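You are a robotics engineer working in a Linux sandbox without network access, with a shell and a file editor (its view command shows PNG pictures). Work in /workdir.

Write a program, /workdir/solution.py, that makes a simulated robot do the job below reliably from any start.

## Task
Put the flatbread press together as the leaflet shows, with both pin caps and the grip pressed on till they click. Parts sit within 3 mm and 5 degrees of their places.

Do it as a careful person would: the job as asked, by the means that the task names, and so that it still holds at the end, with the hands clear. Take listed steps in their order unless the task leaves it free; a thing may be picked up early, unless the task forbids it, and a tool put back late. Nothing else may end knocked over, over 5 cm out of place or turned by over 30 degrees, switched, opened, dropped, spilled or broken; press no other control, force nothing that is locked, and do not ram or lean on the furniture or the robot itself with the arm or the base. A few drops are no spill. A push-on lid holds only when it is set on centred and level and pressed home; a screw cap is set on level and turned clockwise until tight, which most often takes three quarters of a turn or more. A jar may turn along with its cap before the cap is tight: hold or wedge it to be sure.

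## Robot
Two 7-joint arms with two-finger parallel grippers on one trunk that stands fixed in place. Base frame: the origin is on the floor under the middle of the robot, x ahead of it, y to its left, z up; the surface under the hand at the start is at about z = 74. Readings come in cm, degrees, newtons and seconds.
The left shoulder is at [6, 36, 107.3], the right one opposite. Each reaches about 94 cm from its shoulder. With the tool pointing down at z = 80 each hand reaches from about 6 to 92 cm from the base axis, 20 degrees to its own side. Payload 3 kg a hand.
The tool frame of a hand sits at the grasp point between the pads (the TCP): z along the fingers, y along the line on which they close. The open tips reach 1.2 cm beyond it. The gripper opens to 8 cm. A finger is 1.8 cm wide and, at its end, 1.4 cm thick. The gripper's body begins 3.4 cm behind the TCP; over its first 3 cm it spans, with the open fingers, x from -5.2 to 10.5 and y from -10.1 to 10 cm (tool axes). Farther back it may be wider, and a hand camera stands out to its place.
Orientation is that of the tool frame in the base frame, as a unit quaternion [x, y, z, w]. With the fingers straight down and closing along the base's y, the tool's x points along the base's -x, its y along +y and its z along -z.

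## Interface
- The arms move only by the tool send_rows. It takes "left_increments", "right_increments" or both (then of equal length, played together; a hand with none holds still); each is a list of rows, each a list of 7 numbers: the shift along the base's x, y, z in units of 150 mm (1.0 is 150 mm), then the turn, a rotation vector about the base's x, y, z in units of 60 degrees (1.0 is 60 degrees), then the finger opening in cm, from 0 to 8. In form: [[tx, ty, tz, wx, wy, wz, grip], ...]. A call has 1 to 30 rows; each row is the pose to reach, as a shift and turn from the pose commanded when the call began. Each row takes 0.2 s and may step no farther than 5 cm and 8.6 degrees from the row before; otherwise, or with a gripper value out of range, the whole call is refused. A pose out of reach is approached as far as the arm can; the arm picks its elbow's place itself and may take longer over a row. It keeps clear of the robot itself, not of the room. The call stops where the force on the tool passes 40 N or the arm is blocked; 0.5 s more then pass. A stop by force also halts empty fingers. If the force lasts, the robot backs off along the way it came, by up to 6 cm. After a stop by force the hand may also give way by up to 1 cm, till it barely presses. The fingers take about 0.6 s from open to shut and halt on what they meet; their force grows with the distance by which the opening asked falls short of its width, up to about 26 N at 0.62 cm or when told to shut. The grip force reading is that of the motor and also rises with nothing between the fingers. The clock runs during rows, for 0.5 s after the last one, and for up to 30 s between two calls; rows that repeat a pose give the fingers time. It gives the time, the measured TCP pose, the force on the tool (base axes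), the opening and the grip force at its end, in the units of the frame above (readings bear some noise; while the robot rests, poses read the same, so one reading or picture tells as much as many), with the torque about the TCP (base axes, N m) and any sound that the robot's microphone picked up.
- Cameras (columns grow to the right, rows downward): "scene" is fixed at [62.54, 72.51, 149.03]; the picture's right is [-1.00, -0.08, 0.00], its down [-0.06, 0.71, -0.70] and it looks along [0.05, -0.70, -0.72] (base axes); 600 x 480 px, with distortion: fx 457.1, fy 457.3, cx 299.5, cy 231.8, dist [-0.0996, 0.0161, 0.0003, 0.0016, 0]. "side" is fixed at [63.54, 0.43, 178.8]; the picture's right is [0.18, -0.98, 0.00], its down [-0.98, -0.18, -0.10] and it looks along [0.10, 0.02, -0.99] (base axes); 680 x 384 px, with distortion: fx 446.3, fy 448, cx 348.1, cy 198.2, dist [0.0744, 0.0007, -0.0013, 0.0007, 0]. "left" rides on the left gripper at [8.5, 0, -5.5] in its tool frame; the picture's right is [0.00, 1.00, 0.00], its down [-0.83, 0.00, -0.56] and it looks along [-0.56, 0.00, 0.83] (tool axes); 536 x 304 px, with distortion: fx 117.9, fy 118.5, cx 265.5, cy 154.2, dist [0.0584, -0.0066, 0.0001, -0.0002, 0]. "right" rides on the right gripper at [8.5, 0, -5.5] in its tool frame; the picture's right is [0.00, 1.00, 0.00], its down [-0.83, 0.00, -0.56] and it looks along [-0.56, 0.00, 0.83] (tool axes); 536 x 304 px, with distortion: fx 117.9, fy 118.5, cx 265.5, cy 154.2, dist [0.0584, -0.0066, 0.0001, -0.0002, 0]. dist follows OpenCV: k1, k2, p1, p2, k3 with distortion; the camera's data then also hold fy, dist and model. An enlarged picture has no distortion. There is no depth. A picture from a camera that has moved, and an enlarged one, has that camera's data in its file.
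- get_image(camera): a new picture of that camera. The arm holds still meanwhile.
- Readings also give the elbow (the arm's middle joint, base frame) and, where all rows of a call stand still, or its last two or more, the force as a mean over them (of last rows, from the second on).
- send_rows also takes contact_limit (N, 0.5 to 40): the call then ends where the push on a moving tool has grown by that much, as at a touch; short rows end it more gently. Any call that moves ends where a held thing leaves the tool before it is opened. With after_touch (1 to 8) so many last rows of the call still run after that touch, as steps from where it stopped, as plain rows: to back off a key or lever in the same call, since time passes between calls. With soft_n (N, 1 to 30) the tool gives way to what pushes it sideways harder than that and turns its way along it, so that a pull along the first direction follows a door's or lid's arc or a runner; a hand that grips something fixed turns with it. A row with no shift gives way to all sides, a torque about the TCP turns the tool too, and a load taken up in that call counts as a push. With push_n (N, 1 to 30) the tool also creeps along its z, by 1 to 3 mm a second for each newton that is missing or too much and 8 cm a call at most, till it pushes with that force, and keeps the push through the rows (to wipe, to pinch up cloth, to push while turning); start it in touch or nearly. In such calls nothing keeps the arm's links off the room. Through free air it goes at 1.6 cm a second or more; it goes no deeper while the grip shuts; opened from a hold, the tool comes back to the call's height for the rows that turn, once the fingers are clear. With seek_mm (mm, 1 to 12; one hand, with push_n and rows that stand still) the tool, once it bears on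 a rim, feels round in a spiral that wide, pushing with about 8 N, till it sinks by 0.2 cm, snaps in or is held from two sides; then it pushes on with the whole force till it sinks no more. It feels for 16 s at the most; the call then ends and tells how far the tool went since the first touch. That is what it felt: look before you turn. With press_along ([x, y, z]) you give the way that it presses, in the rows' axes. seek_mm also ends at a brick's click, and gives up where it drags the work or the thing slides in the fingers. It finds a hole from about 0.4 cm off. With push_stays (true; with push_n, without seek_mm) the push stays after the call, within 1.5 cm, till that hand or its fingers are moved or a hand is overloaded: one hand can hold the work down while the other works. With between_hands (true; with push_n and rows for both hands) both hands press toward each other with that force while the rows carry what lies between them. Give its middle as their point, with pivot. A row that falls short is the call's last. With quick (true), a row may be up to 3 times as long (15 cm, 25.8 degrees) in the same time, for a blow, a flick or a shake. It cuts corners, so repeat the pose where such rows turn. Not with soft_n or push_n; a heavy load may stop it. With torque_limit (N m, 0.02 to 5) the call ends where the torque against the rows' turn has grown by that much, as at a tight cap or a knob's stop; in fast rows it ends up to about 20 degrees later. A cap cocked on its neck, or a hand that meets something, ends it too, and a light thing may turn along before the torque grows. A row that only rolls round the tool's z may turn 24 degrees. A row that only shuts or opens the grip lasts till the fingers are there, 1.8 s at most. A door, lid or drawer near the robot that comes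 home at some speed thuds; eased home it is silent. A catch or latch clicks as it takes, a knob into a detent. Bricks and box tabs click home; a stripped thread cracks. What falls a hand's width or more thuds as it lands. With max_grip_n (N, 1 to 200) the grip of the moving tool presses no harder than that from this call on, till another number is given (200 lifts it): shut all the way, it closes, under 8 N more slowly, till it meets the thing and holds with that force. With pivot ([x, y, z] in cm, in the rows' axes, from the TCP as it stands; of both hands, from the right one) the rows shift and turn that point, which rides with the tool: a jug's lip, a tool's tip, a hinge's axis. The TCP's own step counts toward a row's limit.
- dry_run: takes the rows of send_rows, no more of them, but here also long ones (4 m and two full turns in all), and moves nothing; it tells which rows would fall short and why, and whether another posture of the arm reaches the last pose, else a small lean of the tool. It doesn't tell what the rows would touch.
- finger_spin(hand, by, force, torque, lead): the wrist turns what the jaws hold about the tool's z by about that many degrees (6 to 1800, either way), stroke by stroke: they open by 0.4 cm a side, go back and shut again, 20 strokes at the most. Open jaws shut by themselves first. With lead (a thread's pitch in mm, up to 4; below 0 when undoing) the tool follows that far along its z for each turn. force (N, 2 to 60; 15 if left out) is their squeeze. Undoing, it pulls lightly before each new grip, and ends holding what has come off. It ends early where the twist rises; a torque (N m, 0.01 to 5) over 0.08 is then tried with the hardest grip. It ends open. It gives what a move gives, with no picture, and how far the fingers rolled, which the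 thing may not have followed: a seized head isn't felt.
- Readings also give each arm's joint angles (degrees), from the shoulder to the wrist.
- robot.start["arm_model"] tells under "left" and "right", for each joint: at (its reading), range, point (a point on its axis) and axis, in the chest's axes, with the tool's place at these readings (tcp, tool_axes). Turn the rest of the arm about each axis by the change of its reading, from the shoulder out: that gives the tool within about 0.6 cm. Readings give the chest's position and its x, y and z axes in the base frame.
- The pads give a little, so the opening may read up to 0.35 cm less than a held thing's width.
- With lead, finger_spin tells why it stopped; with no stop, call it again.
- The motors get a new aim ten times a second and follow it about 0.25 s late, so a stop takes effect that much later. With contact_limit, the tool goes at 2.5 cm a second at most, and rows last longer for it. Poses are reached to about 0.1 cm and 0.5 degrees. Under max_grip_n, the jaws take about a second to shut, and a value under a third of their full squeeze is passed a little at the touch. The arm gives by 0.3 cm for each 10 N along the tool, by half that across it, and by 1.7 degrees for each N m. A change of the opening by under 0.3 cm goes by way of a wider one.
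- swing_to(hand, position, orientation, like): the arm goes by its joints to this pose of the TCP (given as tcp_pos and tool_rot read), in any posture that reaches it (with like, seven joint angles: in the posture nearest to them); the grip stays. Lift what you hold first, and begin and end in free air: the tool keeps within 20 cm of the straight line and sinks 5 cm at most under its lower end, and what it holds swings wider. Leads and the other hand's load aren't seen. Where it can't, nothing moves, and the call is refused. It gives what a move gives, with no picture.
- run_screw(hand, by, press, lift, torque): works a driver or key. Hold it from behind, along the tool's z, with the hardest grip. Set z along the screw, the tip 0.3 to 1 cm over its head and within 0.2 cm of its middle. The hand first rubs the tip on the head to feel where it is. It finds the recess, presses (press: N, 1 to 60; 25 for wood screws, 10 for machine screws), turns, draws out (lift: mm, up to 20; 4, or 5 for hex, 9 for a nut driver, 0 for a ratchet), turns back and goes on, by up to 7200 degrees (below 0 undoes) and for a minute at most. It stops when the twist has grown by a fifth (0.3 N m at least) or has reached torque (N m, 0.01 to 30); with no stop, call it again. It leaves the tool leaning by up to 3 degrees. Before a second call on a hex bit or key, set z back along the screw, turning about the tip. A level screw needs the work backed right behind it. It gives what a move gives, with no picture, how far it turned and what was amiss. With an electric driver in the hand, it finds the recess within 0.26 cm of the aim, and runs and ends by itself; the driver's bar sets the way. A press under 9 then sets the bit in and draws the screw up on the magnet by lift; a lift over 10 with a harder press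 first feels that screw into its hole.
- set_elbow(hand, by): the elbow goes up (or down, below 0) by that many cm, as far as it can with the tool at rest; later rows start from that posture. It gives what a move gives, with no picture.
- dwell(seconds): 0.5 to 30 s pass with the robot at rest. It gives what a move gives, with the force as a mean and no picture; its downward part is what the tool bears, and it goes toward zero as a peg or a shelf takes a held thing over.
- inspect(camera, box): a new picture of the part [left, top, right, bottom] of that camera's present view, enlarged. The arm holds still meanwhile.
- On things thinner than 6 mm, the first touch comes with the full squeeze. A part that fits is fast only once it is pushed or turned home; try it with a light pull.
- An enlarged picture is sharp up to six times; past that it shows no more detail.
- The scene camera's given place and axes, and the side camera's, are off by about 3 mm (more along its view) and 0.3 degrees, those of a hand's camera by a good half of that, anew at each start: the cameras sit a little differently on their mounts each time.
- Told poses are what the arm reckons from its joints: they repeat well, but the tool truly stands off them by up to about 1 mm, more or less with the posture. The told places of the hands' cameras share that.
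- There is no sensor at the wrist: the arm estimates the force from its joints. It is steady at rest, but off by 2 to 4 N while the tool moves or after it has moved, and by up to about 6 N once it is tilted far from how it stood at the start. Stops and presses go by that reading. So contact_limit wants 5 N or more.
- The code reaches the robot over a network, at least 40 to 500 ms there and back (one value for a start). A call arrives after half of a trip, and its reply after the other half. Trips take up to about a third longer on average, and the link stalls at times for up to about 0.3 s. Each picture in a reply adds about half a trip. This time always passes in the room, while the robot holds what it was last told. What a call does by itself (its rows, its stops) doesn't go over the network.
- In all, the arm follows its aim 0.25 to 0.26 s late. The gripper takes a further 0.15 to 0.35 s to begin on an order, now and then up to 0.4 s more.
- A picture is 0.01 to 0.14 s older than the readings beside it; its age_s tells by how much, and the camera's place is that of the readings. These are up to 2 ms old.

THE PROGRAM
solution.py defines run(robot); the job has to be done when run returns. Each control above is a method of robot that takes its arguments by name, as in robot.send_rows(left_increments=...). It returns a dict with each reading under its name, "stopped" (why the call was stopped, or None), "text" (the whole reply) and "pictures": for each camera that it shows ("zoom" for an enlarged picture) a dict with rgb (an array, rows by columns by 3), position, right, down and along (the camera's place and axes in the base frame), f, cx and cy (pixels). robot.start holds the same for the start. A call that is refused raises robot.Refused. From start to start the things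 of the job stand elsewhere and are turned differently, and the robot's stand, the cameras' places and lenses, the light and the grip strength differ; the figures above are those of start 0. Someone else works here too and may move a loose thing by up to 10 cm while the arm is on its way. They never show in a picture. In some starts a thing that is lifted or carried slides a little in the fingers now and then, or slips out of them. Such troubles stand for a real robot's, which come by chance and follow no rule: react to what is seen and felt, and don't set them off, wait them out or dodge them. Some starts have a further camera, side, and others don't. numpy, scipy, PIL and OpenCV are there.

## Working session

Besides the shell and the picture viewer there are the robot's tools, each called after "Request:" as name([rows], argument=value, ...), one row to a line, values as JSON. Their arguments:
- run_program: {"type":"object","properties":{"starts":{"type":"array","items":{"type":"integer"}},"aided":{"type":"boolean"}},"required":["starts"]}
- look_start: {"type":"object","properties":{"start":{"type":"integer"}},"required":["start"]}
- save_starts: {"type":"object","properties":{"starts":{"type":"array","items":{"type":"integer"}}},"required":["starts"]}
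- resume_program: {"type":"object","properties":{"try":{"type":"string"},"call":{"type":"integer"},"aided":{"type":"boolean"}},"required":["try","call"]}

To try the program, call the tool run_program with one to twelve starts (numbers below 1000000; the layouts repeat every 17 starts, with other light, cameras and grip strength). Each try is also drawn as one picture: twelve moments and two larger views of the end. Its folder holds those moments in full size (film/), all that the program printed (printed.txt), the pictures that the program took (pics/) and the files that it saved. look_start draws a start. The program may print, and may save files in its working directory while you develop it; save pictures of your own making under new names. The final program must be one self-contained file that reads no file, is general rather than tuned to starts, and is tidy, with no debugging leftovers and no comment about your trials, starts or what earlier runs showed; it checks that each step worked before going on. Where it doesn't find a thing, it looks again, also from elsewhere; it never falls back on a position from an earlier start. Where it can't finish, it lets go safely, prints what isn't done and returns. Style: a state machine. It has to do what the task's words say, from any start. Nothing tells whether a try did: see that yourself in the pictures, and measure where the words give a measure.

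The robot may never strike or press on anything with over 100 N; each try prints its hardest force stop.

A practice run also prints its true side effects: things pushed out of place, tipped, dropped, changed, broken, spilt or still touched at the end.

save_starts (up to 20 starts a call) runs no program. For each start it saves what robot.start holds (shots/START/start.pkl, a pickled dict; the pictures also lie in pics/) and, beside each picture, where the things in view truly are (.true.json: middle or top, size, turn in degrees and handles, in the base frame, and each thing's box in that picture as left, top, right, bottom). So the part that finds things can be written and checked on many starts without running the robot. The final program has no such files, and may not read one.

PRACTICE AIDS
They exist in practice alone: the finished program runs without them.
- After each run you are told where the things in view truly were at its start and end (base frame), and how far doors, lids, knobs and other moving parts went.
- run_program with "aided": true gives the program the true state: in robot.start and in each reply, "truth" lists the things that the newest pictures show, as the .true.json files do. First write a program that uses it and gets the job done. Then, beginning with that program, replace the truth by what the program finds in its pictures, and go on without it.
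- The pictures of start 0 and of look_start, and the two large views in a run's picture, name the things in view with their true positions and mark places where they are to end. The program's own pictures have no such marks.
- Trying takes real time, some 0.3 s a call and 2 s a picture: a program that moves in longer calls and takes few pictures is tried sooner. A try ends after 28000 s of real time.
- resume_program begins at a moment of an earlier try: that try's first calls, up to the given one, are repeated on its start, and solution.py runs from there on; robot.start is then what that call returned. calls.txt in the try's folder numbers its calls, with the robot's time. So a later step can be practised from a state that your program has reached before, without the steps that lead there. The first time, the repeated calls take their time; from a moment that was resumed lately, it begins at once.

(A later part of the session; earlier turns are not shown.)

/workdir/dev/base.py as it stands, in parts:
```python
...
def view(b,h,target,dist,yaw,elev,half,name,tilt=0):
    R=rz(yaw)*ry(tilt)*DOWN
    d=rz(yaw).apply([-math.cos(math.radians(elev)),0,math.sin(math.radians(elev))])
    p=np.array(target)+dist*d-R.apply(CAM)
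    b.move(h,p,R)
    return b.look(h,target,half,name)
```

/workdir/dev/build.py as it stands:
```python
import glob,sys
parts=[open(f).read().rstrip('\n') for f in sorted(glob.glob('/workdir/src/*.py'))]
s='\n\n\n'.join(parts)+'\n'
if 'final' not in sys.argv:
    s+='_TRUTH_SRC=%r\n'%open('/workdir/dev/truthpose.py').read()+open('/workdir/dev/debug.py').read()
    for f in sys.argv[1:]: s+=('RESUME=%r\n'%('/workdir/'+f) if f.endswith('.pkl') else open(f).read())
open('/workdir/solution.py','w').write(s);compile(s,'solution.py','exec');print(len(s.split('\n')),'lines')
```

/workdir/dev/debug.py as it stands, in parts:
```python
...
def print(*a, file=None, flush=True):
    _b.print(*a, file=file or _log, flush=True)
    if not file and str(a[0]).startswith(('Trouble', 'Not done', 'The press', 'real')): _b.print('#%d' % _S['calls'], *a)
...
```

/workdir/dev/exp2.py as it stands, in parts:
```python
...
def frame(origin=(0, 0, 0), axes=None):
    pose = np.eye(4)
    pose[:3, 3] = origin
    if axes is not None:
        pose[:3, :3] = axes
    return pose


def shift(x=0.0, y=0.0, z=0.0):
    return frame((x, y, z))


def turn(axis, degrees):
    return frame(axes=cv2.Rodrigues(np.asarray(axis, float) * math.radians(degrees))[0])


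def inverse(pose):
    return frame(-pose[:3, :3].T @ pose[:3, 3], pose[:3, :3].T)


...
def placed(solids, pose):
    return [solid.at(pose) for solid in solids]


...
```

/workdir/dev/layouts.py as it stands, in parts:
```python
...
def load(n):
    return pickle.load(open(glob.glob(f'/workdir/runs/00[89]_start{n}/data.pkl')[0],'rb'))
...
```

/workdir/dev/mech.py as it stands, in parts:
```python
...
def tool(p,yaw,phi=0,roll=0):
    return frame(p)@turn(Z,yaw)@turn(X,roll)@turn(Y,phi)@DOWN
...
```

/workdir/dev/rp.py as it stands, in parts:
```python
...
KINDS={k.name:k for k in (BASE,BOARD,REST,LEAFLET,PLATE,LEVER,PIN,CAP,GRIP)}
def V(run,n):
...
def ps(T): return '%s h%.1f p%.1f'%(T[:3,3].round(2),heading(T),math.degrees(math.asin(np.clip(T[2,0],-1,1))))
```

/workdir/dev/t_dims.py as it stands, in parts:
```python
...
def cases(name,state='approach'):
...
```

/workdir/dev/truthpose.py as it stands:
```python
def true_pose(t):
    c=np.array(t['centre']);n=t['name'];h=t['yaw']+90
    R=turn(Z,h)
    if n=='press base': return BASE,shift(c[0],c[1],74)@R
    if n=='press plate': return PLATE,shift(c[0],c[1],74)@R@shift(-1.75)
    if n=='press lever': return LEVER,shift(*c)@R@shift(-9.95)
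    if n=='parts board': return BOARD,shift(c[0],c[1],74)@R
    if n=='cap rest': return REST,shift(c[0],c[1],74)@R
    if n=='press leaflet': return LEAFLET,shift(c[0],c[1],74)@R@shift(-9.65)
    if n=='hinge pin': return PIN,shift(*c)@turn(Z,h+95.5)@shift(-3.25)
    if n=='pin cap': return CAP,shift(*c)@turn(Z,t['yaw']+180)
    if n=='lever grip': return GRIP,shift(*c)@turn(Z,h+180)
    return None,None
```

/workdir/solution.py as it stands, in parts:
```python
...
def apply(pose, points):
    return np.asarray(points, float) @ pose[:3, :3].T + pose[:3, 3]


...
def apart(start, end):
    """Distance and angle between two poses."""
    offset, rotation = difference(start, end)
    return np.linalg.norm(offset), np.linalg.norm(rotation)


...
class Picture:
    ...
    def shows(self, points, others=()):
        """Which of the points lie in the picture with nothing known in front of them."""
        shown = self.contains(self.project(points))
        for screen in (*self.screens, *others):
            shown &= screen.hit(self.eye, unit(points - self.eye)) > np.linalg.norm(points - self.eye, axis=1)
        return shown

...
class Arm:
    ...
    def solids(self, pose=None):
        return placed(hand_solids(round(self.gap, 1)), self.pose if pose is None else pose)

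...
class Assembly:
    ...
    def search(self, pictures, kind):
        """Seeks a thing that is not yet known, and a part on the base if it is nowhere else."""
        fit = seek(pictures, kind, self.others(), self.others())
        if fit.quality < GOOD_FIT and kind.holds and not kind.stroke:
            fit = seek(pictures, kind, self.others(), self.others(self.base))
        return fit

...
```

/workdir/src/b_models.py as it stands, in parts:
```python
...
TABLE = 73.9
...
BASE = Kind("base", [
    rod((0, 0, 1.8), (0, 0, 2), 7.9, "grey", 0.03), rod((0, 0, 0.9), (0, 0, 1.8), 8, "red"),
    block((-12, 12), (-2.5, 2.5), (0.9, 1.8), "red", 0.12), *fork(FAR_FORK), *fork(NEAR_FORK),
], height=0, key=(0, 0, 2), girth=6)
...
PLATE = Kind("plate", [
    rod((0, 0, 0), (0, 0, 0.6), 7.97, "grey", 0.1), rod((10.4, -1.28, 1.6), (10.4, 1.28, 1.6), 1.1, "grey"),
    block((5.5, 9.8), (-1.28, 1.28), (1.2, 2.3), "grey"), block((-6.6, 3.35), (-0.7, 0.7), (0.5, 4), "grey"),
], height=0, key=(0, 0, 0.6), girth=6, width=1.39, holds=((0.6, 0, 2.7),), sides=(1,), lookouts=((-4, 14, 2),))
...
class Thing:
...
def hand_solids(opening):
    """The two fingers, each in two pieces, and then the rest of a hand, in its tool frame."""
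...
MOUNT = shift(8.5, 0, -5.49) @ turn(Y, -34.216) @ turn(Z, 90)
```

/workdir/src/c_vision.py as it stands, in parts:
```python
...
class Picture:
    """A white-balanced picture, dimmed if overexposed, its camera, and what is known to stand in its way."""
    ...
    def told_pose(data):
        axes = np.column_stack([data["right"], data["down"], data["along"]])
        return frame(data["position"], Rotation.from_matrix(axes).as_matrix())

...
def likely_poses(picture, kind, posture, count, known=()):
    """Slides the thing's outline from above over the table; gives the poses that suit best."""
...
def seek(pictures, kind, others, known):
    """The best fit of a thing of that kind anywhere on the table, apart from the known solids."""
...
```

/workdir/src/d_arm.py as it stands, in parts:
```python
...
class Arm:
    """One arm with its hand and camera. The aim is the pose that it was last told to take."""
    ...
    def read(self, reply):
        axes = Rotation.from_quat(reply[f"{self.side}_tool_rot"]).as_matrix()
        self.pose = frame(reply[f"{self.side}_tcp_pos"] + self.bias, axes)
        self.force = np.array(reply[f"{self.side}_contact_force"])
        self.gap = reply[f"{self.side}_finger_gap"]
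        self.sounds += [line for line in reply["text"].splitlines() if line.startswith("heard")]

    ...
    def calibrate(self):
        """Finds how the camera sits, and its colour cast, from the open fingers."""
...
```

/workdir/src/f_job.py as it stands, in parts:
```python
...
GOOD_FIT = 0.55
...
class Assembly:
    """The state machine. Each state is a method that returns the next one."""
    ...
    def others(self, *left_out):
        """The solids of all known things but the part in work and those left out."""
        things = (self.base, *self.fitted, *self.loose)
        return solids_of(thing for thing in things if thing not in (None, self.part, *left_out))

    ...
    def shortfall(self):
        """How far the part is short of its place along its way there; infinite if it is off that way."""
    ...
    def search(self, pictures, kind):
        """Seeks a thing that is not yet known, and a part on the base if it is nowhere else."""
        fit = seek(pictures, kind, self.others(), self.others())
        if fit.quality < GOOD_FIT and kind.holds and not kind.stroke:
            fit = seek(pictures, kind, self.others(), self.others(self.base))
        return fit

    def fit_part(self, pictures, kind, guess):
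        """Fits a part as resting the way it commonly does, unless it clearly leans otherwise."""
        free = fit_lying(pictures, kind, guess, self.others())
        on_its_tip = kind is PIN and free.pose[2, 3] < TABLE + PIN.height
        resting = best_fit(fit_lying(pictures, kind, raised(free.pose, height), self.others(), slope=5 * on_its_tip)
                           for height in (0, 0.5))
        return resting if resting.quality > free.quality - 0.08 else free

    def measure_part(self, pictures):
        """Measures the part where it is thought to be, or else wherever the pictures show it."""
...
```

```bash
cd /workdir && sed -n 560,760p solution.py; echo ------; cat dev/rp.py; echo ------; cat dev/t_meas.py; echo -----; cat dev/load.py; cat runs/041_start180/pics/021_zoom.json; cat runs/041_start180/pics/002_left.json
```

```text
        shade = picture.shade_at(points[uncovered & picture.shows(points, others)])
        if solid.colour and shade.size:
            bright = ramp(shade[2], 4.2, 4.8) if solid.colour == "steel" else 1
            shares.append(np.mean(colour_likeness(solid.colour, shade) * off_table(shade) * bright))
    return min(shares, default=0.0)


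def mouth_evidence(pictures, kind, pose):
    """How dark a sleeve's bore and seam look where they would be with its mouth toward its x."""
    length, radius = kind.solids[0].half[:2]
    ring = np.array([(0, math.cos(a), math.sin(a)) for a in np.radians(range(0, 360, 10))])
    evidence = 0.0
    for picture in pictures:
        def light(x, circle):
            points = apply(pose, x * X + circle)
            points = points[picture.shows(points)]
            return np.mean(picture.shade_at(points)[2]) if len(points) else np.nan

        toward = unit(apply(inverse(pose), picture.eye) - length * X)
        if toward[0] > 0.25:
            evidence += np.nan_to_num(light(length, 0.75 * radius * ring) - light(length, 0.2 * ring) - 0.2)
        band = radius * ring[ring @ toward > 0.3]
        profile = np.array([light(kind.seam + x, band) for x in np.arange(-0.32, 0.33, 0.04)])
        evidence += np.nan_to_num(np.minimum(profile[:-6], profile[6:]) - profile[3:-3]).max()
    return evidence


def fit_lying(pictures, kind, guess, others, slope=None):
    """Fits a thing that lies near the guess, at that slope if one is given; the quality also counts its colour."""
    spread = (1, 1, bool(kind.holds), 0, 0, 10)
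    if slope is not None:
        guess = frame(guess[:3, 3]) @ turn(Z, heading(guess)) @ turn(Y, slope)
    elif kind.holds:
        spread = (1, 1, 1, 0, 6, 10) if kind.stroke else (1, 1, 1, 3 * (kind is PLATE), 3, 10)
    spacing = 0.15 + kind.solids[0].half.max() / 30
    fit = fit_pose(pictures, kind.solids, guess, spread, others, 1.2, spacing)
    again = fit_pose(pictures, kind.solids, fit.pose, spread, others, 0.5, spacing)
    share = max(coloured_share(picture, kind, again.pose, others) for picture in pictures)
    doubts = ramp(share, 0.1, 0.5) * ramp(again.seen, 8, 25) * ramp(again.weakest, -0.1, 0.4)
    return again._replace(quality=again.quality * doubts)


def seek(pictures, kind, others, known):
    """The best fit of a thing of that kind anywhere on the table, apart from the known solids."""
    postures = [frame()] + [shift(z=z) for z in (-1.2, 2) if kind.holds and kind.height + z > 0]
    if kind is CAP:
        postures += [posture @ turn(Y, -90) for posture in postures]
    best = Fit()
    for posture, picture in itertools.product(postures, pictures[::-2]):
        if best.quality < 0.88:
            guesses = likely_poses(picture, kind, posture, 6, known)
            fits = (fit_lying(pictures, kind, guess, others) for guess in guesses)
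            fits = (fit for fit in fits if unexplained(picture, kind, apply(fit.pose, [kind.key]), known).all())
            best = best_fit([best, *fits])
    return best


# ---------------------------------------------------------------- the arms

class Trouble(Exception):
    """Something did not go as it should."""


class Lost(Trouble):
    """A thing is no longer where it was thought to be."""


def upright(x, y, z, spin=0.0):
    return shift(x, y, z) @ turn(Z, spin) @ DOWN


def raised(pose, height):
    return shift(z=height) @ pose


class Arm:
    """One arm with its hand and camera. The aim is the pose that it was last told to take."""

    def __init__(self, robot, side):
        self.robot, self.side = robot, side
        self.sign = 1 if side == "left" else -1
        self.park = upright(57, 43 * self.sign, 88)
        self.mount, self.gains = MOUNT, (1, 1, 1)
        self.load, self.sounds, self.bias = None, [], np.zeros(3)
        reading = robot.dwell(seconds=0.5)
        self.shoulder = np.array(reading["chest position"]) + (6, 36 * self.sign, 0)
        self.read(reading)
        self.opening = min(self.gap, 8.0)
        self.wide = Picture(robot.get_image(camera=side)["pictures"][side])
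        self.aim = self.wide.pose @ inverse(MOUNT)
        self.bias, self.pose = self.aim[:3, 3] - self.pose[:3, 3], self.aim

    def read(self, reply):
        axes = Rotation.from_quat(reply[f"{self.side}_tool_rot"]).as_matrix()
        self.pose = frame(reply[f"{self.side}_tcp_pos"] + self.bias, axes)
        self.force = np.array(reply[f"{self.side}_contact_force"])
        self.gap = reply[f"{self.side}_finger_gap"]
        self.sounds += [line for line in reply["text"].splitlines() if line.startswith("heard")]

    def solids(self, pose=None):
        return placed(hand_solids(round(self.gap, 1)), self.pose if pose is None else pose)

    def _lean_and_spin(self, pose):
        """The tool's lean from upright as a rotation vector, its spin, and the wrist's share of that."""
        lean = unit(np.cross(-Z, pose[:3, 2])) * math.degrees(math.acos(np.clip(-pose[2, 2], -1, 1)))
        out = pose[:3, 3] - self.shoulder
        middle = math.degrees(math.atan2(out[1], out[0])) - 45 * self.sign
        twist = (heading(turn(lean, -1) @ pose @ DOWN) - middle + 180) % 360 - 180
        return lean, middle + twist, twist

    def strain(self, pose):
        """How awkward a pose is for the arm; infinite if it is out of reach."""
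        lean, _, twist = self._lean_and_spin(pose)
        wrist = (pose[:3, 3] - self.shoulder) @ pose[:3, :3] - 20.7 * Z
        spare = 71.6 - math.hypot(wrist[2], math.hypot(*wrist[:2]) - 8.8)
        if spare < 0.3 or abs(twist) > 152 or lean @ lean > 56 ** 2:
            return math.inf
        return lean @ lean / 30 ** 2 + 1 / spare

    def between(self, start, end, step):
        """Poses from one to the other, by the way round that the wrist can go."""
        ends = [np.r_[pose[:3, 3], np.hstack(self._lean_and_spin(pose)[:2])] for pose in (start, end)]
        change = ends[1] - ends[0]
        count = math.ceil(max(np.linalg.norm(change[:3]) / step, np.linalg.norm(change[3:]) / 7, 0.1))
        return [frame(v[:3]) @ turn(v[3:6], 1) @ turn(Z, v[6]) @ DOWN
                for v in np.linspace(*ends, count + 1)[1:]]

    def rows(self, poses):
        changes = (difference(self.aim, pose) for pose in poses)
        return [[*map(float, offset / 15), *map(float, rotation / 60), float(self.opening)]
                for offset, rotation in changes]

    def follow(self, poses, **options):
        """Plays the poses; tells whether the last was reached without a stop."""
        reply = self.robot.send_rows(**{f"{self.side}_increments": self.rows(poses)}, **options)
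        self.read(reply)
        fell_short = "out of reach" in reply["text"]
        self.aim = self.pose if reply["stopped"] or fell_short else poses[-1]
        if self.load and self.gap < self.load.kind.width - 0.5:
            name, self.load = self.load.kind.name, None
            raise Lost(f"the {name} slipped out of the fingers")
        return not reply["stopped"] and apart(self.aim, poses[-1])[0] < 0.3

    def move(self, goal, step=3.5, touch=None):
        """Goes straight to the goal. With a touch force, tells whether it got there untouched."""
        poses = self.between(self.aim, goal, min(step, 2.5) if self.load else step)
        options = {"contact_limit": touch} if touch else {}
        arrived = all(self.follow(poses[i:i + 24], **options) for i in range(0, len(poses), 24))
        if not arrived and not touch:
            raise Trouble(f"the {self.side} arm was stopped on its way")
        return arrived

    def set_fingers(self, opening):
        self.opening, self.load = opening, None
        self.follow([self.aim])

    def look(self, points, screens=()):
        """An enlarged picture of the part of the view that holds the points."""
        self.wide.pose = self.pose @ self.mount
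        pixels = self.wide.project(points)
        low, high = (np.clip(p, 0, self.wide.size - 1) for p in (pixels.min(axis=0), pixels.max(axis=0)))
        half = np.maximum((high - low) / 2, self.wide.size / 12)
        middle = np.clip((low + high) / 2, half, self.wide.size - 1 - half)
        box = [int(v) for v in (*(middle - half), *(middle + half))]
        data = self.robot.inspect(camera=self.side, box=box)["pictures"]["zoom"]
        self.aim = self.pose = Picture.told_pose(data) @ inverse(MOUNT)
        return Picture(data, self.pose @ self.mount, self.gains, [*self.solids()[:5], *screens])

    def calibrate(self):
        """Finds how the camera sits, and its colour cast, from the open fingers."""
        picture = self.look(apply(self.pose, [(2, -6, 2), (2, 6, 2), (0, -6, -1), (0, 6, -1)]))
        picture.pose, picture.screens = MOUNT, []
        pads, spread = placed(OPEN_PADS, inverse(MOUNT)), (0.2, 0.2, 0.3, 0, 0, 0.2)
        fit = best_fit(fit_pose([picture], pads, MOUNT @ shift(x), spread, spacing=0.06) for x in (0, -0.3, 0.3))
        if fit.quality < 0.8:
            return False
        picture.pose = self.mount = MOUNT @ inverse(fit.pose) @ MOUNT
        strips = [(0.9, y, z) for y in (-5.2, 5.2) for z in np.linspace(-0.2, 0.7, 8)]
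        white = np.median(picture.sample(picture.project(strips)), axis=0)
        self.gains = np.clip(white.mean() / white, 0.88, 1.14)
        return True


# ---------------------------------------------------------------- planning

Way = collections.namedtuple("Way", "cost poses margin", defaults=(-0.05,))
Plan = collections.namedtuple("Plan", "cost arm tool grasp")
NO_WAY = Way(math.inf, ())
ROLLS = (0, -4, 4, -8, 8, -12, 12, -16, 16, -20, 20)
LEANS = (0, -10, 10, -20, 20, -30, 30, -38, 38, -45, 45)
FINGER_ROOM = 1.4
OVER_FORK = 2.7


def skin_of(solids, spacing):
    return np.vstack([solid.skin(spacing) for solid in solids])


@functools.lru_cache(maxsize=None)
def hand_skin(width):
    """Points on the fingers, both shut on that width and just opened, and on the rest of the hand."""
------
# replay helper: V(run,n) -> Picture with .d (saved state)
exec(open('/workdir/dev/load.py').read());exec(open('/workdir/dev/truthpose.py').read())
import time
KINDS={k.name:k for k in (BASE,BOARD,REST,LEAFLET,PLATE,LEVER,PIN,CAP,GRIP)}
def V(run,n):
    f=glob.glob(f'/workdir/runs/{run}*')[0]+'/v%03d'%n
    d=pickle.load(open(f+'.pkl','rb'));data=dict(d['data'],rgb=cv2.imread(f+'.png')[...,::-1])
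    p=Picture(data,d['pose'],d['gains'],placed(hand_solids(round(d['gap'],1))[:5],d['tool']));p.d=d;p.n=n
    p.world=[Thing(KINDS[k],T) for k,T,isp in d['world'] if not isp]
    p.part=d['part'] and Thing(KINDS[d['part'][0]],d['part'][1])
    p.load=d['load'] and Thing(KINDS[d['load'][0]],d['tool']@d['load'][1])
    p.true=[true_pose(t) for t in d['truth']]
    return p
def raw(p): return np.clip(p.rgb,0,255).astype(np.uint8).copy()
def save(ims,name='/tmp/o.png',cols=2,w=800):
    ims=[cv2.resize(i,(w,int(i.shape[0]*w/i.shape[1])),interpolation=cv2.INTER_AREA if i.shape[1]>w else cv2.INTER_CUBIC) for i in ims]
    rows=[]
    for i in range(0,len(ims),cols):
        r=ims[i:i+cols];h=max(a.shape[0] for a in r)
        r=[np.pad(a,((0,h-a.shape[0]),(0,0),(0,0))) for a in r]+[np.zeros((h,w,3),np.uint8)]*(cols-len(r))
        rows.append(np.hstack(r))
    cv2.imwrite(name,np.vstack(rows)[...,::-1])
def ps(T): return '%s h%.1f p%.1f'%(T[:3,3].round(2),heading(T),math.degrees(math.asin(np.clip(T[2,0],-1,1))))
------
exec(open('/workdir/dev/t_dims.py').read().replace("if __name__=='__main__': exec(sys.argv[1])",""))
def job(a):
    name,(run,n,T)=a
    P=[V(run[:-1],n-1),V(run[:-1],n)];p=P[-1]
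    j=Assembly.__new__(Assembly);j.base=p.world[0];j.fitted=[];j.loose=p.world[1:];j.part=p.part;j.troubles=0
    k=KINDS[name];f=j.fit_part(P,k,p.part.pose)
    ts=[t for kk,t in p.true if kk is k]
    e=min((f.pose[:3,3]-t[:3,3] for t in ts),key=np.linalg.norm) if ts else np.zeros(3)
    return round(float(f.quality),2),run[1:3]+'/'+run[9:-1]+'v%d'%n,(f.pose[:3,3]-T[:3,3]).round(2).tolist()
for name,st in (('pin','approach'),('grip','approach'),('pin','check')):
    with mp.Pool(2) as p: R=sorted(p.map(job,[(name,c) for c in cases(name,st)]))
    print(name,st,len(R),np.mean([r[0] for r in R]).round(3),R[:6], np.median([r[2] for r in R],axis=0))
-----
import glob,sys,pickle,os
sys.path.insert(0,'/workdir/dev')
from mont import mont
for _f in sorted(glob.glob('/workdir/src/*.py')):
    exec(compile(open(_f).read(),_f,'exec'))
np.set_printoptions(precision=3,suppress=True,linewidth=170)
def overlay(pic,solids,others=(),spacing=0.15,im=None):
    if im is None: im=np.clip(pic.rgb,0,255).astype(np.uint8).copy()
    c=Contour(pic,solids,others,0.1,spacing)
    if len(c.points):
        o,t=c.match(np.zeros(len(c.points)),0.03)
        for p,w in zip(c.pixels,t):
            cv2.circle(im,(int(p[0]*16),int(p[1]*16)),12,(0,255,0) if w>0.2 else (255,0,255),-1,cv2.LINE_AA,4)
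    return im
{"position": [58.43, 34.75, 90.45], "right": [0.3185, 0.9478, -0.0088], "down": [0.7891, -0.26, 0.5565], "along": [0.5252, -0.1842, -0.8308], "f": 191.0, "cx": 180.7, "cy": 231.6, "age_s": 0.044}{"position": [36.13, 31.76, 113.04], "right": [-0.0022, 1.0, -0.0007], "down": [0.8274, 0.0022, 0.5617], "along": [0.5617, 0.0006, -0.8274], "f": 117.9, "cx": 265.5, "cy": 154.2, "fy": 118.5, "dist": [0.0584, -0.0066, 0.0001, -0.0002, 0], "model": "radial", "age_s": 0.033}
```

```bash
cd /workdir && cat > dev/t_180.py <<'E'
exec(open('/workdir/dev/rp.py').read())
import json
def D(run,n):
    f=f'/workdir/runs/{run}/pics/{n:03d}_zoom'
    return dict(json.load(open(f+'.json')),rgb=cv2.imread(f+'.png')[...,::-1])
def cal(run,n):
    a=Arm.__new__(Arm);a.mount,a.gains=MOUNT,(1,1,1);d=D(run,n)
    a.pose=Picture.told_pose(d)@inverse(MOUNT)
    a.look=lambda pts:Picture(d,a.pose@a.mount,a.gains,[])
    print('cal',n,a.pose[:3,3],a.calibrate());return a
def P(run,n,a):
    d=D(run,n);tool=Picture.told_pose(d)@inverse(MOUNT)
    return Picture(d,tool@a.mount,a.gains,placed(hand_solids(8.0)[:5],tool))
def job(Yb,plate):
    j=Assembly.__new__(Assembly);j.base=Thing(BASE,shift(72,Yb,TABLE));j.fitted=[];j.troubles=0
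    j.part=Thing(PLATE,plate);j.loose=[j.part];return j
if __name__=='__main__':
    run='041_start180'
    arms=[cal(run,6),cal(run,13)];a=max(arms,key=lambda a:a.pose[1,3])
    k,T=true_pose({'name':'press plate','middle':[67.6,39.0,76.0],'turn':71.0}) if 0 else (PLATE,shift(67.6,39,TABLE)@turn(Z,161)@shift(-1.75))
    j=job(13.5,T)
    for ns in ((21,23),(26,28)):
        pics=[P(run,n,a) for n in ns]
        f=j.fit_part(pics,PLATE,j.part.pose);print('near guess',ps(f.pose),f[1:])
        f=seek(pics,PLATE,j.others(),j.others());print('off base',f.quality and ps(f.pose),f[1:])
        f=seek(pics,PLATE,j.others(),j.others(j.base));print('anywhere',f.quality and ps(f.pose),f[1:])
        for p in pics: print('  likely',[ps(g) for g in likely_poses(p,PLATE,frame(),6,j.others())])
        try: j.measure_part(pics);print('->',ps(j.part.pose),j.shortfall())
        except Trouble as e: print('->',e)
E
python3 dev/t_180.py; cat dev/truthpose.py
```

```text
cal 6 [ 69.954 -11.043 103.912] True
cal 13 [ 69.984  19.005 103.885] True
near guess [70.42 39.09 72.93] h159.7 p0.0 (np.float64(0.0), 303, np.float64(0.020055466239010823))
off base [73.09 44.09 73.93] h161.3 p0.7 (np.float64(0.5262980579037847), 267, np.float64(0.4257402888634696))
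anywhere [72.04 13.52 75.9 ] h18.0 p0.5 (np.float64(1.0), 72, np.float64(0.8))
  likely ['[71.92 41.65 73.9 ] h159.0 p0.0', '[71.26 42.31 73.9 ] h-3.0 p0.0', '[71.92 42.31 73.9 ] h-153.0 p0.0', '[71.92 41.65 73.9 ] h-69.0 p0.0', '[71.92 41.65 73.9 ] h81.0 p0.0', '[71.26 42.31 73.9 ] h-111.0 p0.0']
  likely ['[73.25 43.64 73.9 ] h162.0 p0.0', '[73.25 44.3  73.9 ] h-12.0 p0.0', '[73.25 43.64 73.9 ] h-87.0 p0.0', '[73.25 43.64 73.9 ] h63.0 p0.0', '[73.25 43.64 73.9 ] h-147.0 p0.0', '[73.25 44.3  73.9 ] h108.0 p0.0']
-> [72.02 13.48 75.85] h18.0 p0.0 inf
near guess [71.83 13.44 75.3 ] h15.4 p0.0 (np.float64(0.31429839394220205), 178, np.float64(0.3010127680492028))
off base [ 65.1  -19.17  74.18] h-45.3 p-3.1 (np.float64(0.4767417812794428), 126, np.float64(0.3647737587484203))
anywhere [72.1  12.75 72.91] h13.1 p-4.0 (np.float64(0.7499342268712751), 34, np.float64(0.6020667068830396))
  likely ['[ 77.24 -20.78  73.9 ] h60.0 p0.0', '[ 77.9  -20.78  73.9 ] h-24.0 p0.0', '[ 77.9  -20.78  73.9 ] h-72.0 p0.0', '[ 77.24 -20.78  73.9 ] h120.0 p0.0', '[ 77.24 -20.78  73.9 ] h168.0 p0.0', '[75.91 -9.49 73.9 ] h-102.0 p0.0']
  likely ['[ 74.58 -19.46  73.9 ] h-90.0 p0.0', '[ 74.58 -19.46  73.9 ] h-171.0 p0.0', '[ 65.28 -18.79  73.9 ] h-39.0 p0.0', '[ 79.9  -10.16  73.9 ] h-135.0 p0.0', '[69.27 -9.49 73.9 ] h-120.0 p0.0', '[69.27 -9.49 73.9 ] h-69.0 p0.0']
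-> [72.   12.78 73.9 ] h12.9 p-0.0 inf
def true_pose(t):
    c=np.array(t['centre']);n=t['name'];h=t['yaw']+90
    R=turn(Z,h)
    if n=='press base': return BASE,shift(c[0],c[1],74)@R
    if n=='press plate': return PLATE,shift(c[0],c[1],74)@R@shift(-1.75)
    if n=='press lever': return LEVER,shift(*c)@R@shift(-9.95)
    if n=='parts board': return BOARD,shift(c[0],c[1],74)@R
    if n=='cap rest': return REST,shift(c[0],c[1],74)@R
    if n=='press leaflet': return LEAFLET,shift(c[0],c[1],74)@R@shift(-9.65)
    if n=='hinge pin': return PIN,shift(*c)@turn(Z,h+95.5)@shift(-3.25)
    if n=='pin cap': return CAP,shift(*c)@turn(Z,t['yaw']+180)
    if n=='lever grip': return GRIP,shift(*c)@turn(Z,h+180)
    return None,None
```

```bash
cd /workdir && python3 - <<'E'
f='src/f_job.py';s=open(f).read()
old='''        """Seeks a thing that is not yet known, and a part on the base if it is nowhere else."""
        fit = seek(pictures, kind, self.others(), self.others())
        if fit.quality < GOOD_FIT and kind.holds and not kind.stroke:
            fit = seek(pictures, kind, self.others(), self.others(self.base))
        return fit
'''
new='''        """Seeks a thing that is not yet known, and a hinged part on the base if it is nowhere else.

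        The base's disc looks like the plate, so a part on the base counts only with its hinge in view.
        """
        fit = seek(pictures, kind, self.others(), self.others())
        if fit.quality < GOOD_FIT and kind.holds and not kind.stroke:
            on_base = seek(pictures, kind, self.others(), self.others(self.base))
            if on_base.quality > fit.quality:
                hinge = apply(on_base.pose, [kind.solids[1].pose[:3, 3]])
                if any(picture.shows(hinge).all() for picture in pictures):
                    return on_base
        return fit
'''
assert s.count(old)==1
open(f,'w').write(s.replace(old,new))
E
grep -n "^GOOD_FIT" src/*.py; python3 dev/t_180.py | grep -v likely; python3 dev/build.py final; diff solution.py bak/final_040.py; awk 'length>120' solution.py | wc -l
```

```text
src/f_job.py:4:GOOD_FIT = 0.55
cal 6 [ 69.954 -11.043 103.912] True
cal 13 [ 69.984  19.005 103.885] True
near guess [70.42 39.09 72.93] h159.7 p0.0 (np.float64(0.0), 303, np.float64(0.020055466239010823))
off base [73.09 44.09 73.93] h161.3 p0.7 (np.float64(0.5262980579037847), 267, np.float64(0.4257402888634696))
anywhere [72.04 13.52 75.9 ] h18.0 p0.5 (np.float64(1.0), 72, np.float64(0.8))
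-> the plate is not where it was last seen
near guess [69.1  38.46 74.12] h161.0 p-0.0 (np.float64(0.0), 102, np.float64(0.02622950819672131))
off base [ 65.1  -19.17  74.18] h-45.3 p-3.1 (np.float64(0.4767417812794428), 126, np.float64(0.3647737587484203))
anywhere [72.1  12.75 72.91] h13.1 p-4.0 (np.float64(0.7499342268712751), 34, np.float64(0.6020667068830396))
-> [72.   12.78 73.9 ] h12.9 p-0.0 inf
1536 lines
1053,1056c1053
<         """Seeks a thing that is not yet known, and a hinged part on the base if it is nowhere else.
< 
<         The base's disc looks like the plate, so a part on the base counts only with its hinge in view.
<         """
---
>         """Seeks a thing that is not yet known, and a part on the base if it is nowhere else."""
1059,1063c1056
<             on_base = seek(pictures, kind, self.others(), self.others(self.base))
<             if on_base.quality > fit.quality:
<                 hinge = apply(on_base.pose, [kind.solids[1].pose[:3, 3]])
<                 if any(picture.shows(hinge).all() for picture in pictures):
<                     return on_base
---
>             fit = seek(pictures, kind, self.others(), self.others(self.base))
0
```

```bash
cd /workdir && cat dev/t_dims.py | head -40; ls -d runs/*/ | while read d; do n=$(ls $d | grep -c '^v.*pkl'); [ $n -gt 0 ] && echo -n "$(basename $d):$n "; done | tr ' ' '\n' | tail -40 | tr '\n' ' '
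```

```text
exec(open('/workdir/dev/rp.py').read())
import re,multiprocessing as mp
cv2.setNumThreads(0)
def cases(name,state='approach'):
    out=[]
    for f in sorted(glob.glob('runs/02[279]_*/log.txt')):
        st=''
        for l in open(f):
            if l[0]=='[': st=l.split()[2]
            m=re.match(r'\s+part v(\d+) q([\d.]+)/\d+ (\w+) \[(.*?)\] h(\S+)',l)
            if m and st==state and m[3]==name: out.append((f.split('/')[1]+'/',int(m[1]),frame([float(x) for x in m[4].split()])@turn(Z,float(m[5]))))
    return out
def pin(inner=.87,bev=.1,r=1,end=7.4,rs=.39): return [rod((-0.87,0,0),(inner,0,0),r,"black",bev),rod((inner,0,0),(end-.4,0,0),rs,"steel"),rod((end-.4,0,0),(end,0,0),.2,"steel",.1)]
def grip(a=-3.7,b=-3.9,rb=1.05,r=1.19): return [rod((a,0,0),(3.6,0,0),r,"black",.1),rod((b,0,0),(-3.3,0,0),rb,"black",.15)]
def job(a):
    name,(run,n,T),variants=a
    P=[V(run[:-1],n-1),V(run[:-1],n)];oth=solids_of(P[-1].world);o=[]
    for v in variants:
        k=dataclasses.replace(KINDS[name],solids=globals()[name](**v))
        f=fit_pose(P,k.solids,T,(1,1,1,0,0,10),oth,.5,.2);o.append((f.quality,f.weakest))
    return o
def study(name,variants):
    C=cases(name)
    with mp.Pool(4) as p: R=np.array(p.map(job,[(name,c,variants) for c in C]))
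    for v,r in zip(variants,R.transpose(1,0,2)): print(name,len(C),v,'q %.3f weakest mean %.2f low'%tuple(r.mean(0)),np.sort(r[:,1])[:5].round(2))
if __name__=='__main__': exec(sys.argv[1])
022_start50:64 023_start51:141 023_start52:149 023_start53:127 023_start54:81 023_start58:87 023_start60:153 024_start58:16 025_start58:12 026_start58:36 027_start61:65 027_start62:72 027_start63:65 027_start64:61 027_start65:63 027_start66:69 027_start67:61 027_start68:69 027_start69:68 027_start70:68 027_start71:67 027_start72:66 028_start69:45 029_start73:100 029_start74:104 029_start75:73 029_start76:101 029_start77:69 029_start79:77 030_start73:6 031_start80:83 031_start81:77 031_start82:88 031_start83:114 031_start84:77 031_start85:110 032_start84:20 033_start80:14 034_start80:39 037_start112:60 
```

```bash
cd /workdir && cat > dev/t_onbase.py <<'E'
exec(open('/workdir/dev/t_dims.py').read().replace("if __name__=='__main__': exec(sys.argv[1])",""))
def job(a):
    name,(run,n,T)=a
    P=[V(run[:-1],n-1),V(run[:-1],n)];p=P[-1]
    j=Assembly.__new__(Assembly);j.base=p.world[0];j.fitted=[];j.loose=p.world[1:];j.part=p.part;j.troubles=0
    k=KINDS[name];new=j.search(P,k)
    old=seek(P,k,j.others(),j.others())
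    if old.quality<GOOD_FIT: old=seek(P,k,j.others(),j.others(j.base))
    e=lambda f:(round(float(f.quality),2),f.quality and round(float(apart(f.pose,T)[0]),2))
    return run,e(old),e(new)
for name in ('plate','lever'):
    with mp.Pool(4) as p: R=p.map(job,[(name,c) for c in cases(name,'check')])
    print(name,len(R),'same:',sum(r[1]==r[2] for r in R),'found:',sum(r[2][0]>GOOD_FIT and r[2][1]<.5 for r in R),[r for r in R if r[1]!=r[2]])
E
timeout 550 python3 dev/t_onbase.py; cp solution.py bak/final_042.py; cp -r src bak/src_042
```

```text
plate 26 same: 26 found: 8 []
lever 26 same: 25 found: 17 [('029_start74/', (0.27, 2.1), (0.27, 34.87))]
```

Request:
run_program(starts=[180,189,190,191,192,193])

```text
start 180: the program ran to its end; ended at 409 s after 243 calls; force stops 0; side effects: none; picture: runs/042_start180/film.png
truly, at the start (base frame, cm): press plate middle [67.6, 39.0, 76.0], turned 71.0 degrees; press lever middle [74.5, -5.5, 77.0], turned -90.0 degrees; hinge pin middle [72.5, -17.6, 77.0], turned -96.0 degrees; hinge pin middle [65.0, -17.5, 77.0], turned -96.0 degrees; pin cap middle [85.4, 33.2, 76.6], turned 87.0 degrees; pin cap middle [85.8, 40.2, 76.6], turned 87.0 degrees; lever grip middle [81.8, -15.6, 77.0], turned -90.0 degrees; parts board middle [74.3, -13.0, 75.5], turned -90.0 degrees
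truly, at the end (base frame, cm): press plate middle [73.7, 13.5, 78.0], turned -90.0 degrees; press lever middle [71.5, 13.6, 80.6], turned -90.0 degrees; hinge pin middle [61.6, 13.4, 80.5], turned -2.0 degrees; hinge pin middle [82.4, 13.3, 77.5], turned -1.0 degrees; pin cap middle [82.4, 17.1, 77.5], turned 0.0 degrees; pin cap middle [61.6, 17.2, 80.5], turned 0.0 degrees; lever grip middle [82.0, 13.6, 80.6], turned -90.0 degrees; cap rest middle [85.5, 36.8, 75.1], turned -93.0 degrees; press base middle [72.0, 13.5, 77.8], turned -90.0 degrees; parts board middle [74.3, -13.0, 75.5], turned -90.0 degrees
The plate is in place.
The plate's pin is in place.
The plate's pin cap is in place.
The lever is in place.
The lever's pin is in place.
The lever's pin cap is in place.
The grip is in place.
The press is put together.

start 189: the program ran to its end; ended at 371 s after 233 calls; force stops 0; side effects: none; picture: runs/042_start189/film.png
truly, at the start (base frame, cm): press plate middle [65.5, 36.7, 76.0], turned 145.0 degrees; press lever middle [74.4, -13.5, 77.0], turned -97.0 degrees; hinge pin middle [71.0, -25.3, 77.0], turned -102.0 degrees; hinge pin middle [63.6, -24.3, 77.0], turned -102.0 degrees; pin cap middle [84.7, 30.0, 76.6], turned 86.0 degrees; pin cap middle [85.3, 37.0, 76.6], turned 86.0 degrees; lever grip middle [80.4, -24.3, 77.0], turned -97.0 degrees; parts board middle [73.3, -21.0, 75.5], turned -97.0 degrees; press base middle [72.0, 8.5, 77.8], turned -90.0 degrees
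truly, at the end (base frame, cm): press plate middle [73.7, 8.6, 78.0], turned -90.0 degrees; press lever middle [71.5, 8.5, 80.6], turned -90.0 degrees; hinge pin middle [61.6, 8.3, 80.5], turned -2.0 degrees; hinge pin middle [82.4, 8.3, 77.5], turned -180.0 degrees; pin cap middle [61.6, 12.1, 80.5], turned 0.0 degrees; pin cap middle [82.4, 12.1, 77.5], turned 179.0 degrees; lever grip middle [82.0, 8.5, 80.6], turned -90.0 degrees; parts board middle [73.3, -20.9, 75.5], turned -97.0 degrees; cap rest middle [85.2, 33.4, 75.1], turned -94.0 degrees; press base middle [72.0, 8.5, 77.8], turned -90.0 degrees
The plate is in place.
The plate's pin is in place.
The plate's pin cap is in place.
The lever is in place.
The lever's pin is in place.
The lever's pin cap is in place.
The grip is in place.
The press is put together.

start 190: the program ran to its end; ended at 432 s after 260 calls; force stops 0; side effects: none; picture: runs/042_start190/film.png
truly, at the start (base frame, cm): press plate middle [68.0, 37.7, 76.0], turned 103.0 degrees; press lever middle [71.6, -7.0, 77.0], turned -98.0 degrees; hinge pin middle [67.9, -18.6, 77.0], turned -104.0 degrees; hinge pin middle [60.5, -17.5, 77.0], turned -104.0 degrees; pin cap middle [85.5, 31.9, 76.6], turned 86.0 degrees; pin cap middle [85.9, 38.9, 76.6], turned 86.0 degrees; lever grip middle [77.4, -17.9, 77.0], turned -98.0 degrees; parts board middle [70.3, -14.4, 75.5], turned -98.0 degrees; press base middle [72.0, 13.5, 77.8], turned -90.0 degrees; cap rest middle [85.7, 35.4, 75.1], turned -94.0 degrees
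truly, at the end (base frame, cm): press plate middle [73.7, 13.5, 78.0], turned -90.0 degrees; press lever middle [71.5, 13.5, 80.6], turned -90.0 degrees; hinge pin middle [61.6, 13.4, 80.5], turned -180.0 degrees; hinge pin middle [82.4, 13.3, 77.5], turned -180.0 degrees; pin cap middle [82.4, 17.1, 77.5], turned 0.0 degrees; pin cap middle [61.6, 17.2, 80.5], turned 0.0 degrees; lever grip middle [82.0, 13.6, 80.6], turned -90.0 degrees; cap rest middle [85.7, 35.4, 75.1], turned -93.0 degrees; parts board middle [70.3, -14.4, 75.5], turned -98.0 degrees; press base middle [72.0, 13.5, 77.8], turned -90.0 degrees
The plate is in place.
The plate's pin is in place.
The plate's pin cap is in place.
The lever is in place.
The lever's pin is in place.
The lever's pin cap is in place.
The grip is in place.
The press is put together.

start 191: the program ran to its end; ended at 485 s after 265 calls; force stops 0; side effects: none; picture: runs/042_start191/film.png
truly, at the start (base frame, cm): press plate middle [69.1, 34.8, 76.0], turned -86.0 degrees; press lever middle [74.2, -7.4, 77.0], turned -93.0 degrees; hinge pin middle [71.6, -19.3, 77.0], turned -99.0 degrees; hinge pin middle [64.1, -18.9, 77.0], turned -99.0 degrees; pin cap middle [84.7, 25.5, 76.6], turned 89.0 degrees; pin cap middle [84.8, 32.5, 76.6], turned 89.0 degrees; lever grip middle [81.0, -17.8, 77.0], turned -93.0 degrees; parts board middle [73.6, -14.9, 75.5], turned -93.0 degrees; press base middle [72.0, 8.5, 77.8], turned -90.0 degrees; cap rest middle [84.8, 29.0, 75.1], turned -91.0 degrees
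truly, at the end (base frame, cm): press plate middle [73.7, 8.6, 78.0], turned -90.0 degrees; press lever middle [71.5, 8.5, 80.6], turned -90.0 degrees; hinge pin middle [82.4, 8.3, 77.5], turned -180.0 degrees; hinge pin middle [61.6, 8.4, 80.5], turned -2.0 degrees; pin cap middle [61.6, 12.2, 80.5], turned 0.0 degrees; pin cap middle [82.4, 12.1, 77.5], turned 0.0 degrees; lever grip middle [82.0, 8.5, 80.6], turned -90.0 degrees; cap rest middle [84.8, 29.0, 75.1], turned -91.0 degrees; parts board middle [73.6, -14.8, 75.5], turned -93.0 degrees; press base middle [72.0, 8.5, 77.8], turned -90.0 degrees
Trouble: the plate slipped out of the fingers.
The plate is in place.
The plate's pin is in place.
The plate's pin cap is in place.
The lever is in place.
The lever's pin is in place.
The lever's pin cap is in place.
The grip is in place.
The press is put together.

start 192: the program ran to its end; ended at 411 s after 248 calls; force stops 0; side effects: none; picture: runs/042_start192/film.png
truly, at the start (base frame, cm): press plate middle [67.6, 27.2, 76.0], turned -138.0 degrees; press lever middle [69.2, -17.2, 77.0], turned -85.0 degrees; hinge pin middle [68.3, -29.4, 77.0], turned -90.0 degrees; hinge pin middle [60.8, -30.1, 77.0], turned -90.0 degrees; pin cap middle [84.1, 23.8, 76.6], turned 91.0 degrees; pin cap middle [84.0, 30.8, 76.6], turned 91.0 degrees; lever grip middle [77.3, -26.5, 77.0], turned -85.0 degrees; parts board middle [69.6, -24.7, 75.5], turned -85.0 degrees; press base middle [72.0, 3.5, 77.8], turned -90.0 degrees; cap rest middle [84.0, 27.3, 75.1], turned -89.0 degrees
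truly, at the end (base frame, cm): press plate middle [73.7, 3.5, 78.0], turned -90.0 degrees; press lever middle [71.5, 3.6, 80.6], turned -90.0 degrees; hinge pin middle [61.6, 3.4, 80.5], turned -180.0 degrees; hinge pin middle [82.4, 3.3, 77.5], turned 180.0 degrees; pin cap middle [61.6, 7.2, 80.5], turned 0.0 degrees; pin cap middle [82.4, 7.1, 77.5], turned 180.0 degrees; lever grip middle [82.0, 3.5, 80.6], turned -90.0 degrees; parts board middle [69.6, -24.7, 75.5], turned -85.0 degrees; cap rest middle [83.9, 27.3, 75.1], turned -88.0 degrees; press base middle [72.0, 3.5, 77.8], turned -90.0 degrees
Trouble: the hand met something on its way down to the plate.
The plate is in place.
The plate's pin is in place.
The plate's pin cap is in place.
The lever is in place.
The lever's pin is in place.
The lever's pin cap is in place.
The grip is in place.
The press is put together.

start 193: the program ran to its end; ended at 447 s after 249 calls; force stops 0; side effects: none; picture: runs/042_start193/film.png
truly, at the start (base frame, cm): press plate middle [66.5, 38.3, 76.0], turned -96.0 degrees; press lever middle [72.5, -7.0, 77.0], turned -93.0 degrees; hinge pin middle [69.9, -18.9, 77.0], turned -98.0 degrees; hinge pin middle [62.4, -18.5, 77.0], turned -98.0 degrees; pin cap middle [84.3, 30.7, 76.6], turned 97.0 degrees; pin cap middle [83.4, 37.6, 76.6], turned 97.0 degrees; lever grip middle [79.2, -17.3, 77.0], turned -93.0 degrees; parts board middle [71.9, -14.4, 75.5], turned -93.0 degrees; press base middle [72.0, 13.5, 77.8], turned -90.0 degrees; cap rest middle [83.9, 34.2, 75.1], turned -83.0 degrees
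truly, at the end (base frame, cm): press plate middle [73.7, 13.5, 78.0], turned -90.0 degrees; press lever middle [71.5, 13.6, 80.6], turned -89.0 degrees; hinge pin middle [61.6, 13.3, 80.5], turned -1.0 degrees; hinge pin middle [82.4, 13.3, 77.5], turned -180.0 degrees; pin cap middle [61.6, 17.1, 80.5], turned 0.0 degrees; pin cap middle [82.4, 17.1, 77.5], turned 1.0 degrees; lever grip middle [82.0, 13.7, 80.6], turned -89.0 degrees; cap rest middle [84.0, 34.2, 75.1], turned -84.0 degrees; press base middle [72.0, 13.5, 77.8], turned -90.0 degrees; parts board middle [71.9, -14.4, 75.5], turned -93.0 degrees
The plate is in place.
The plate's pin is in place.
The plate's pin cap is in place.
The lever is in place.
The lever's pin is in place.
The lever's pin cap is in place.
The grip is in place.
The press is put together.
```

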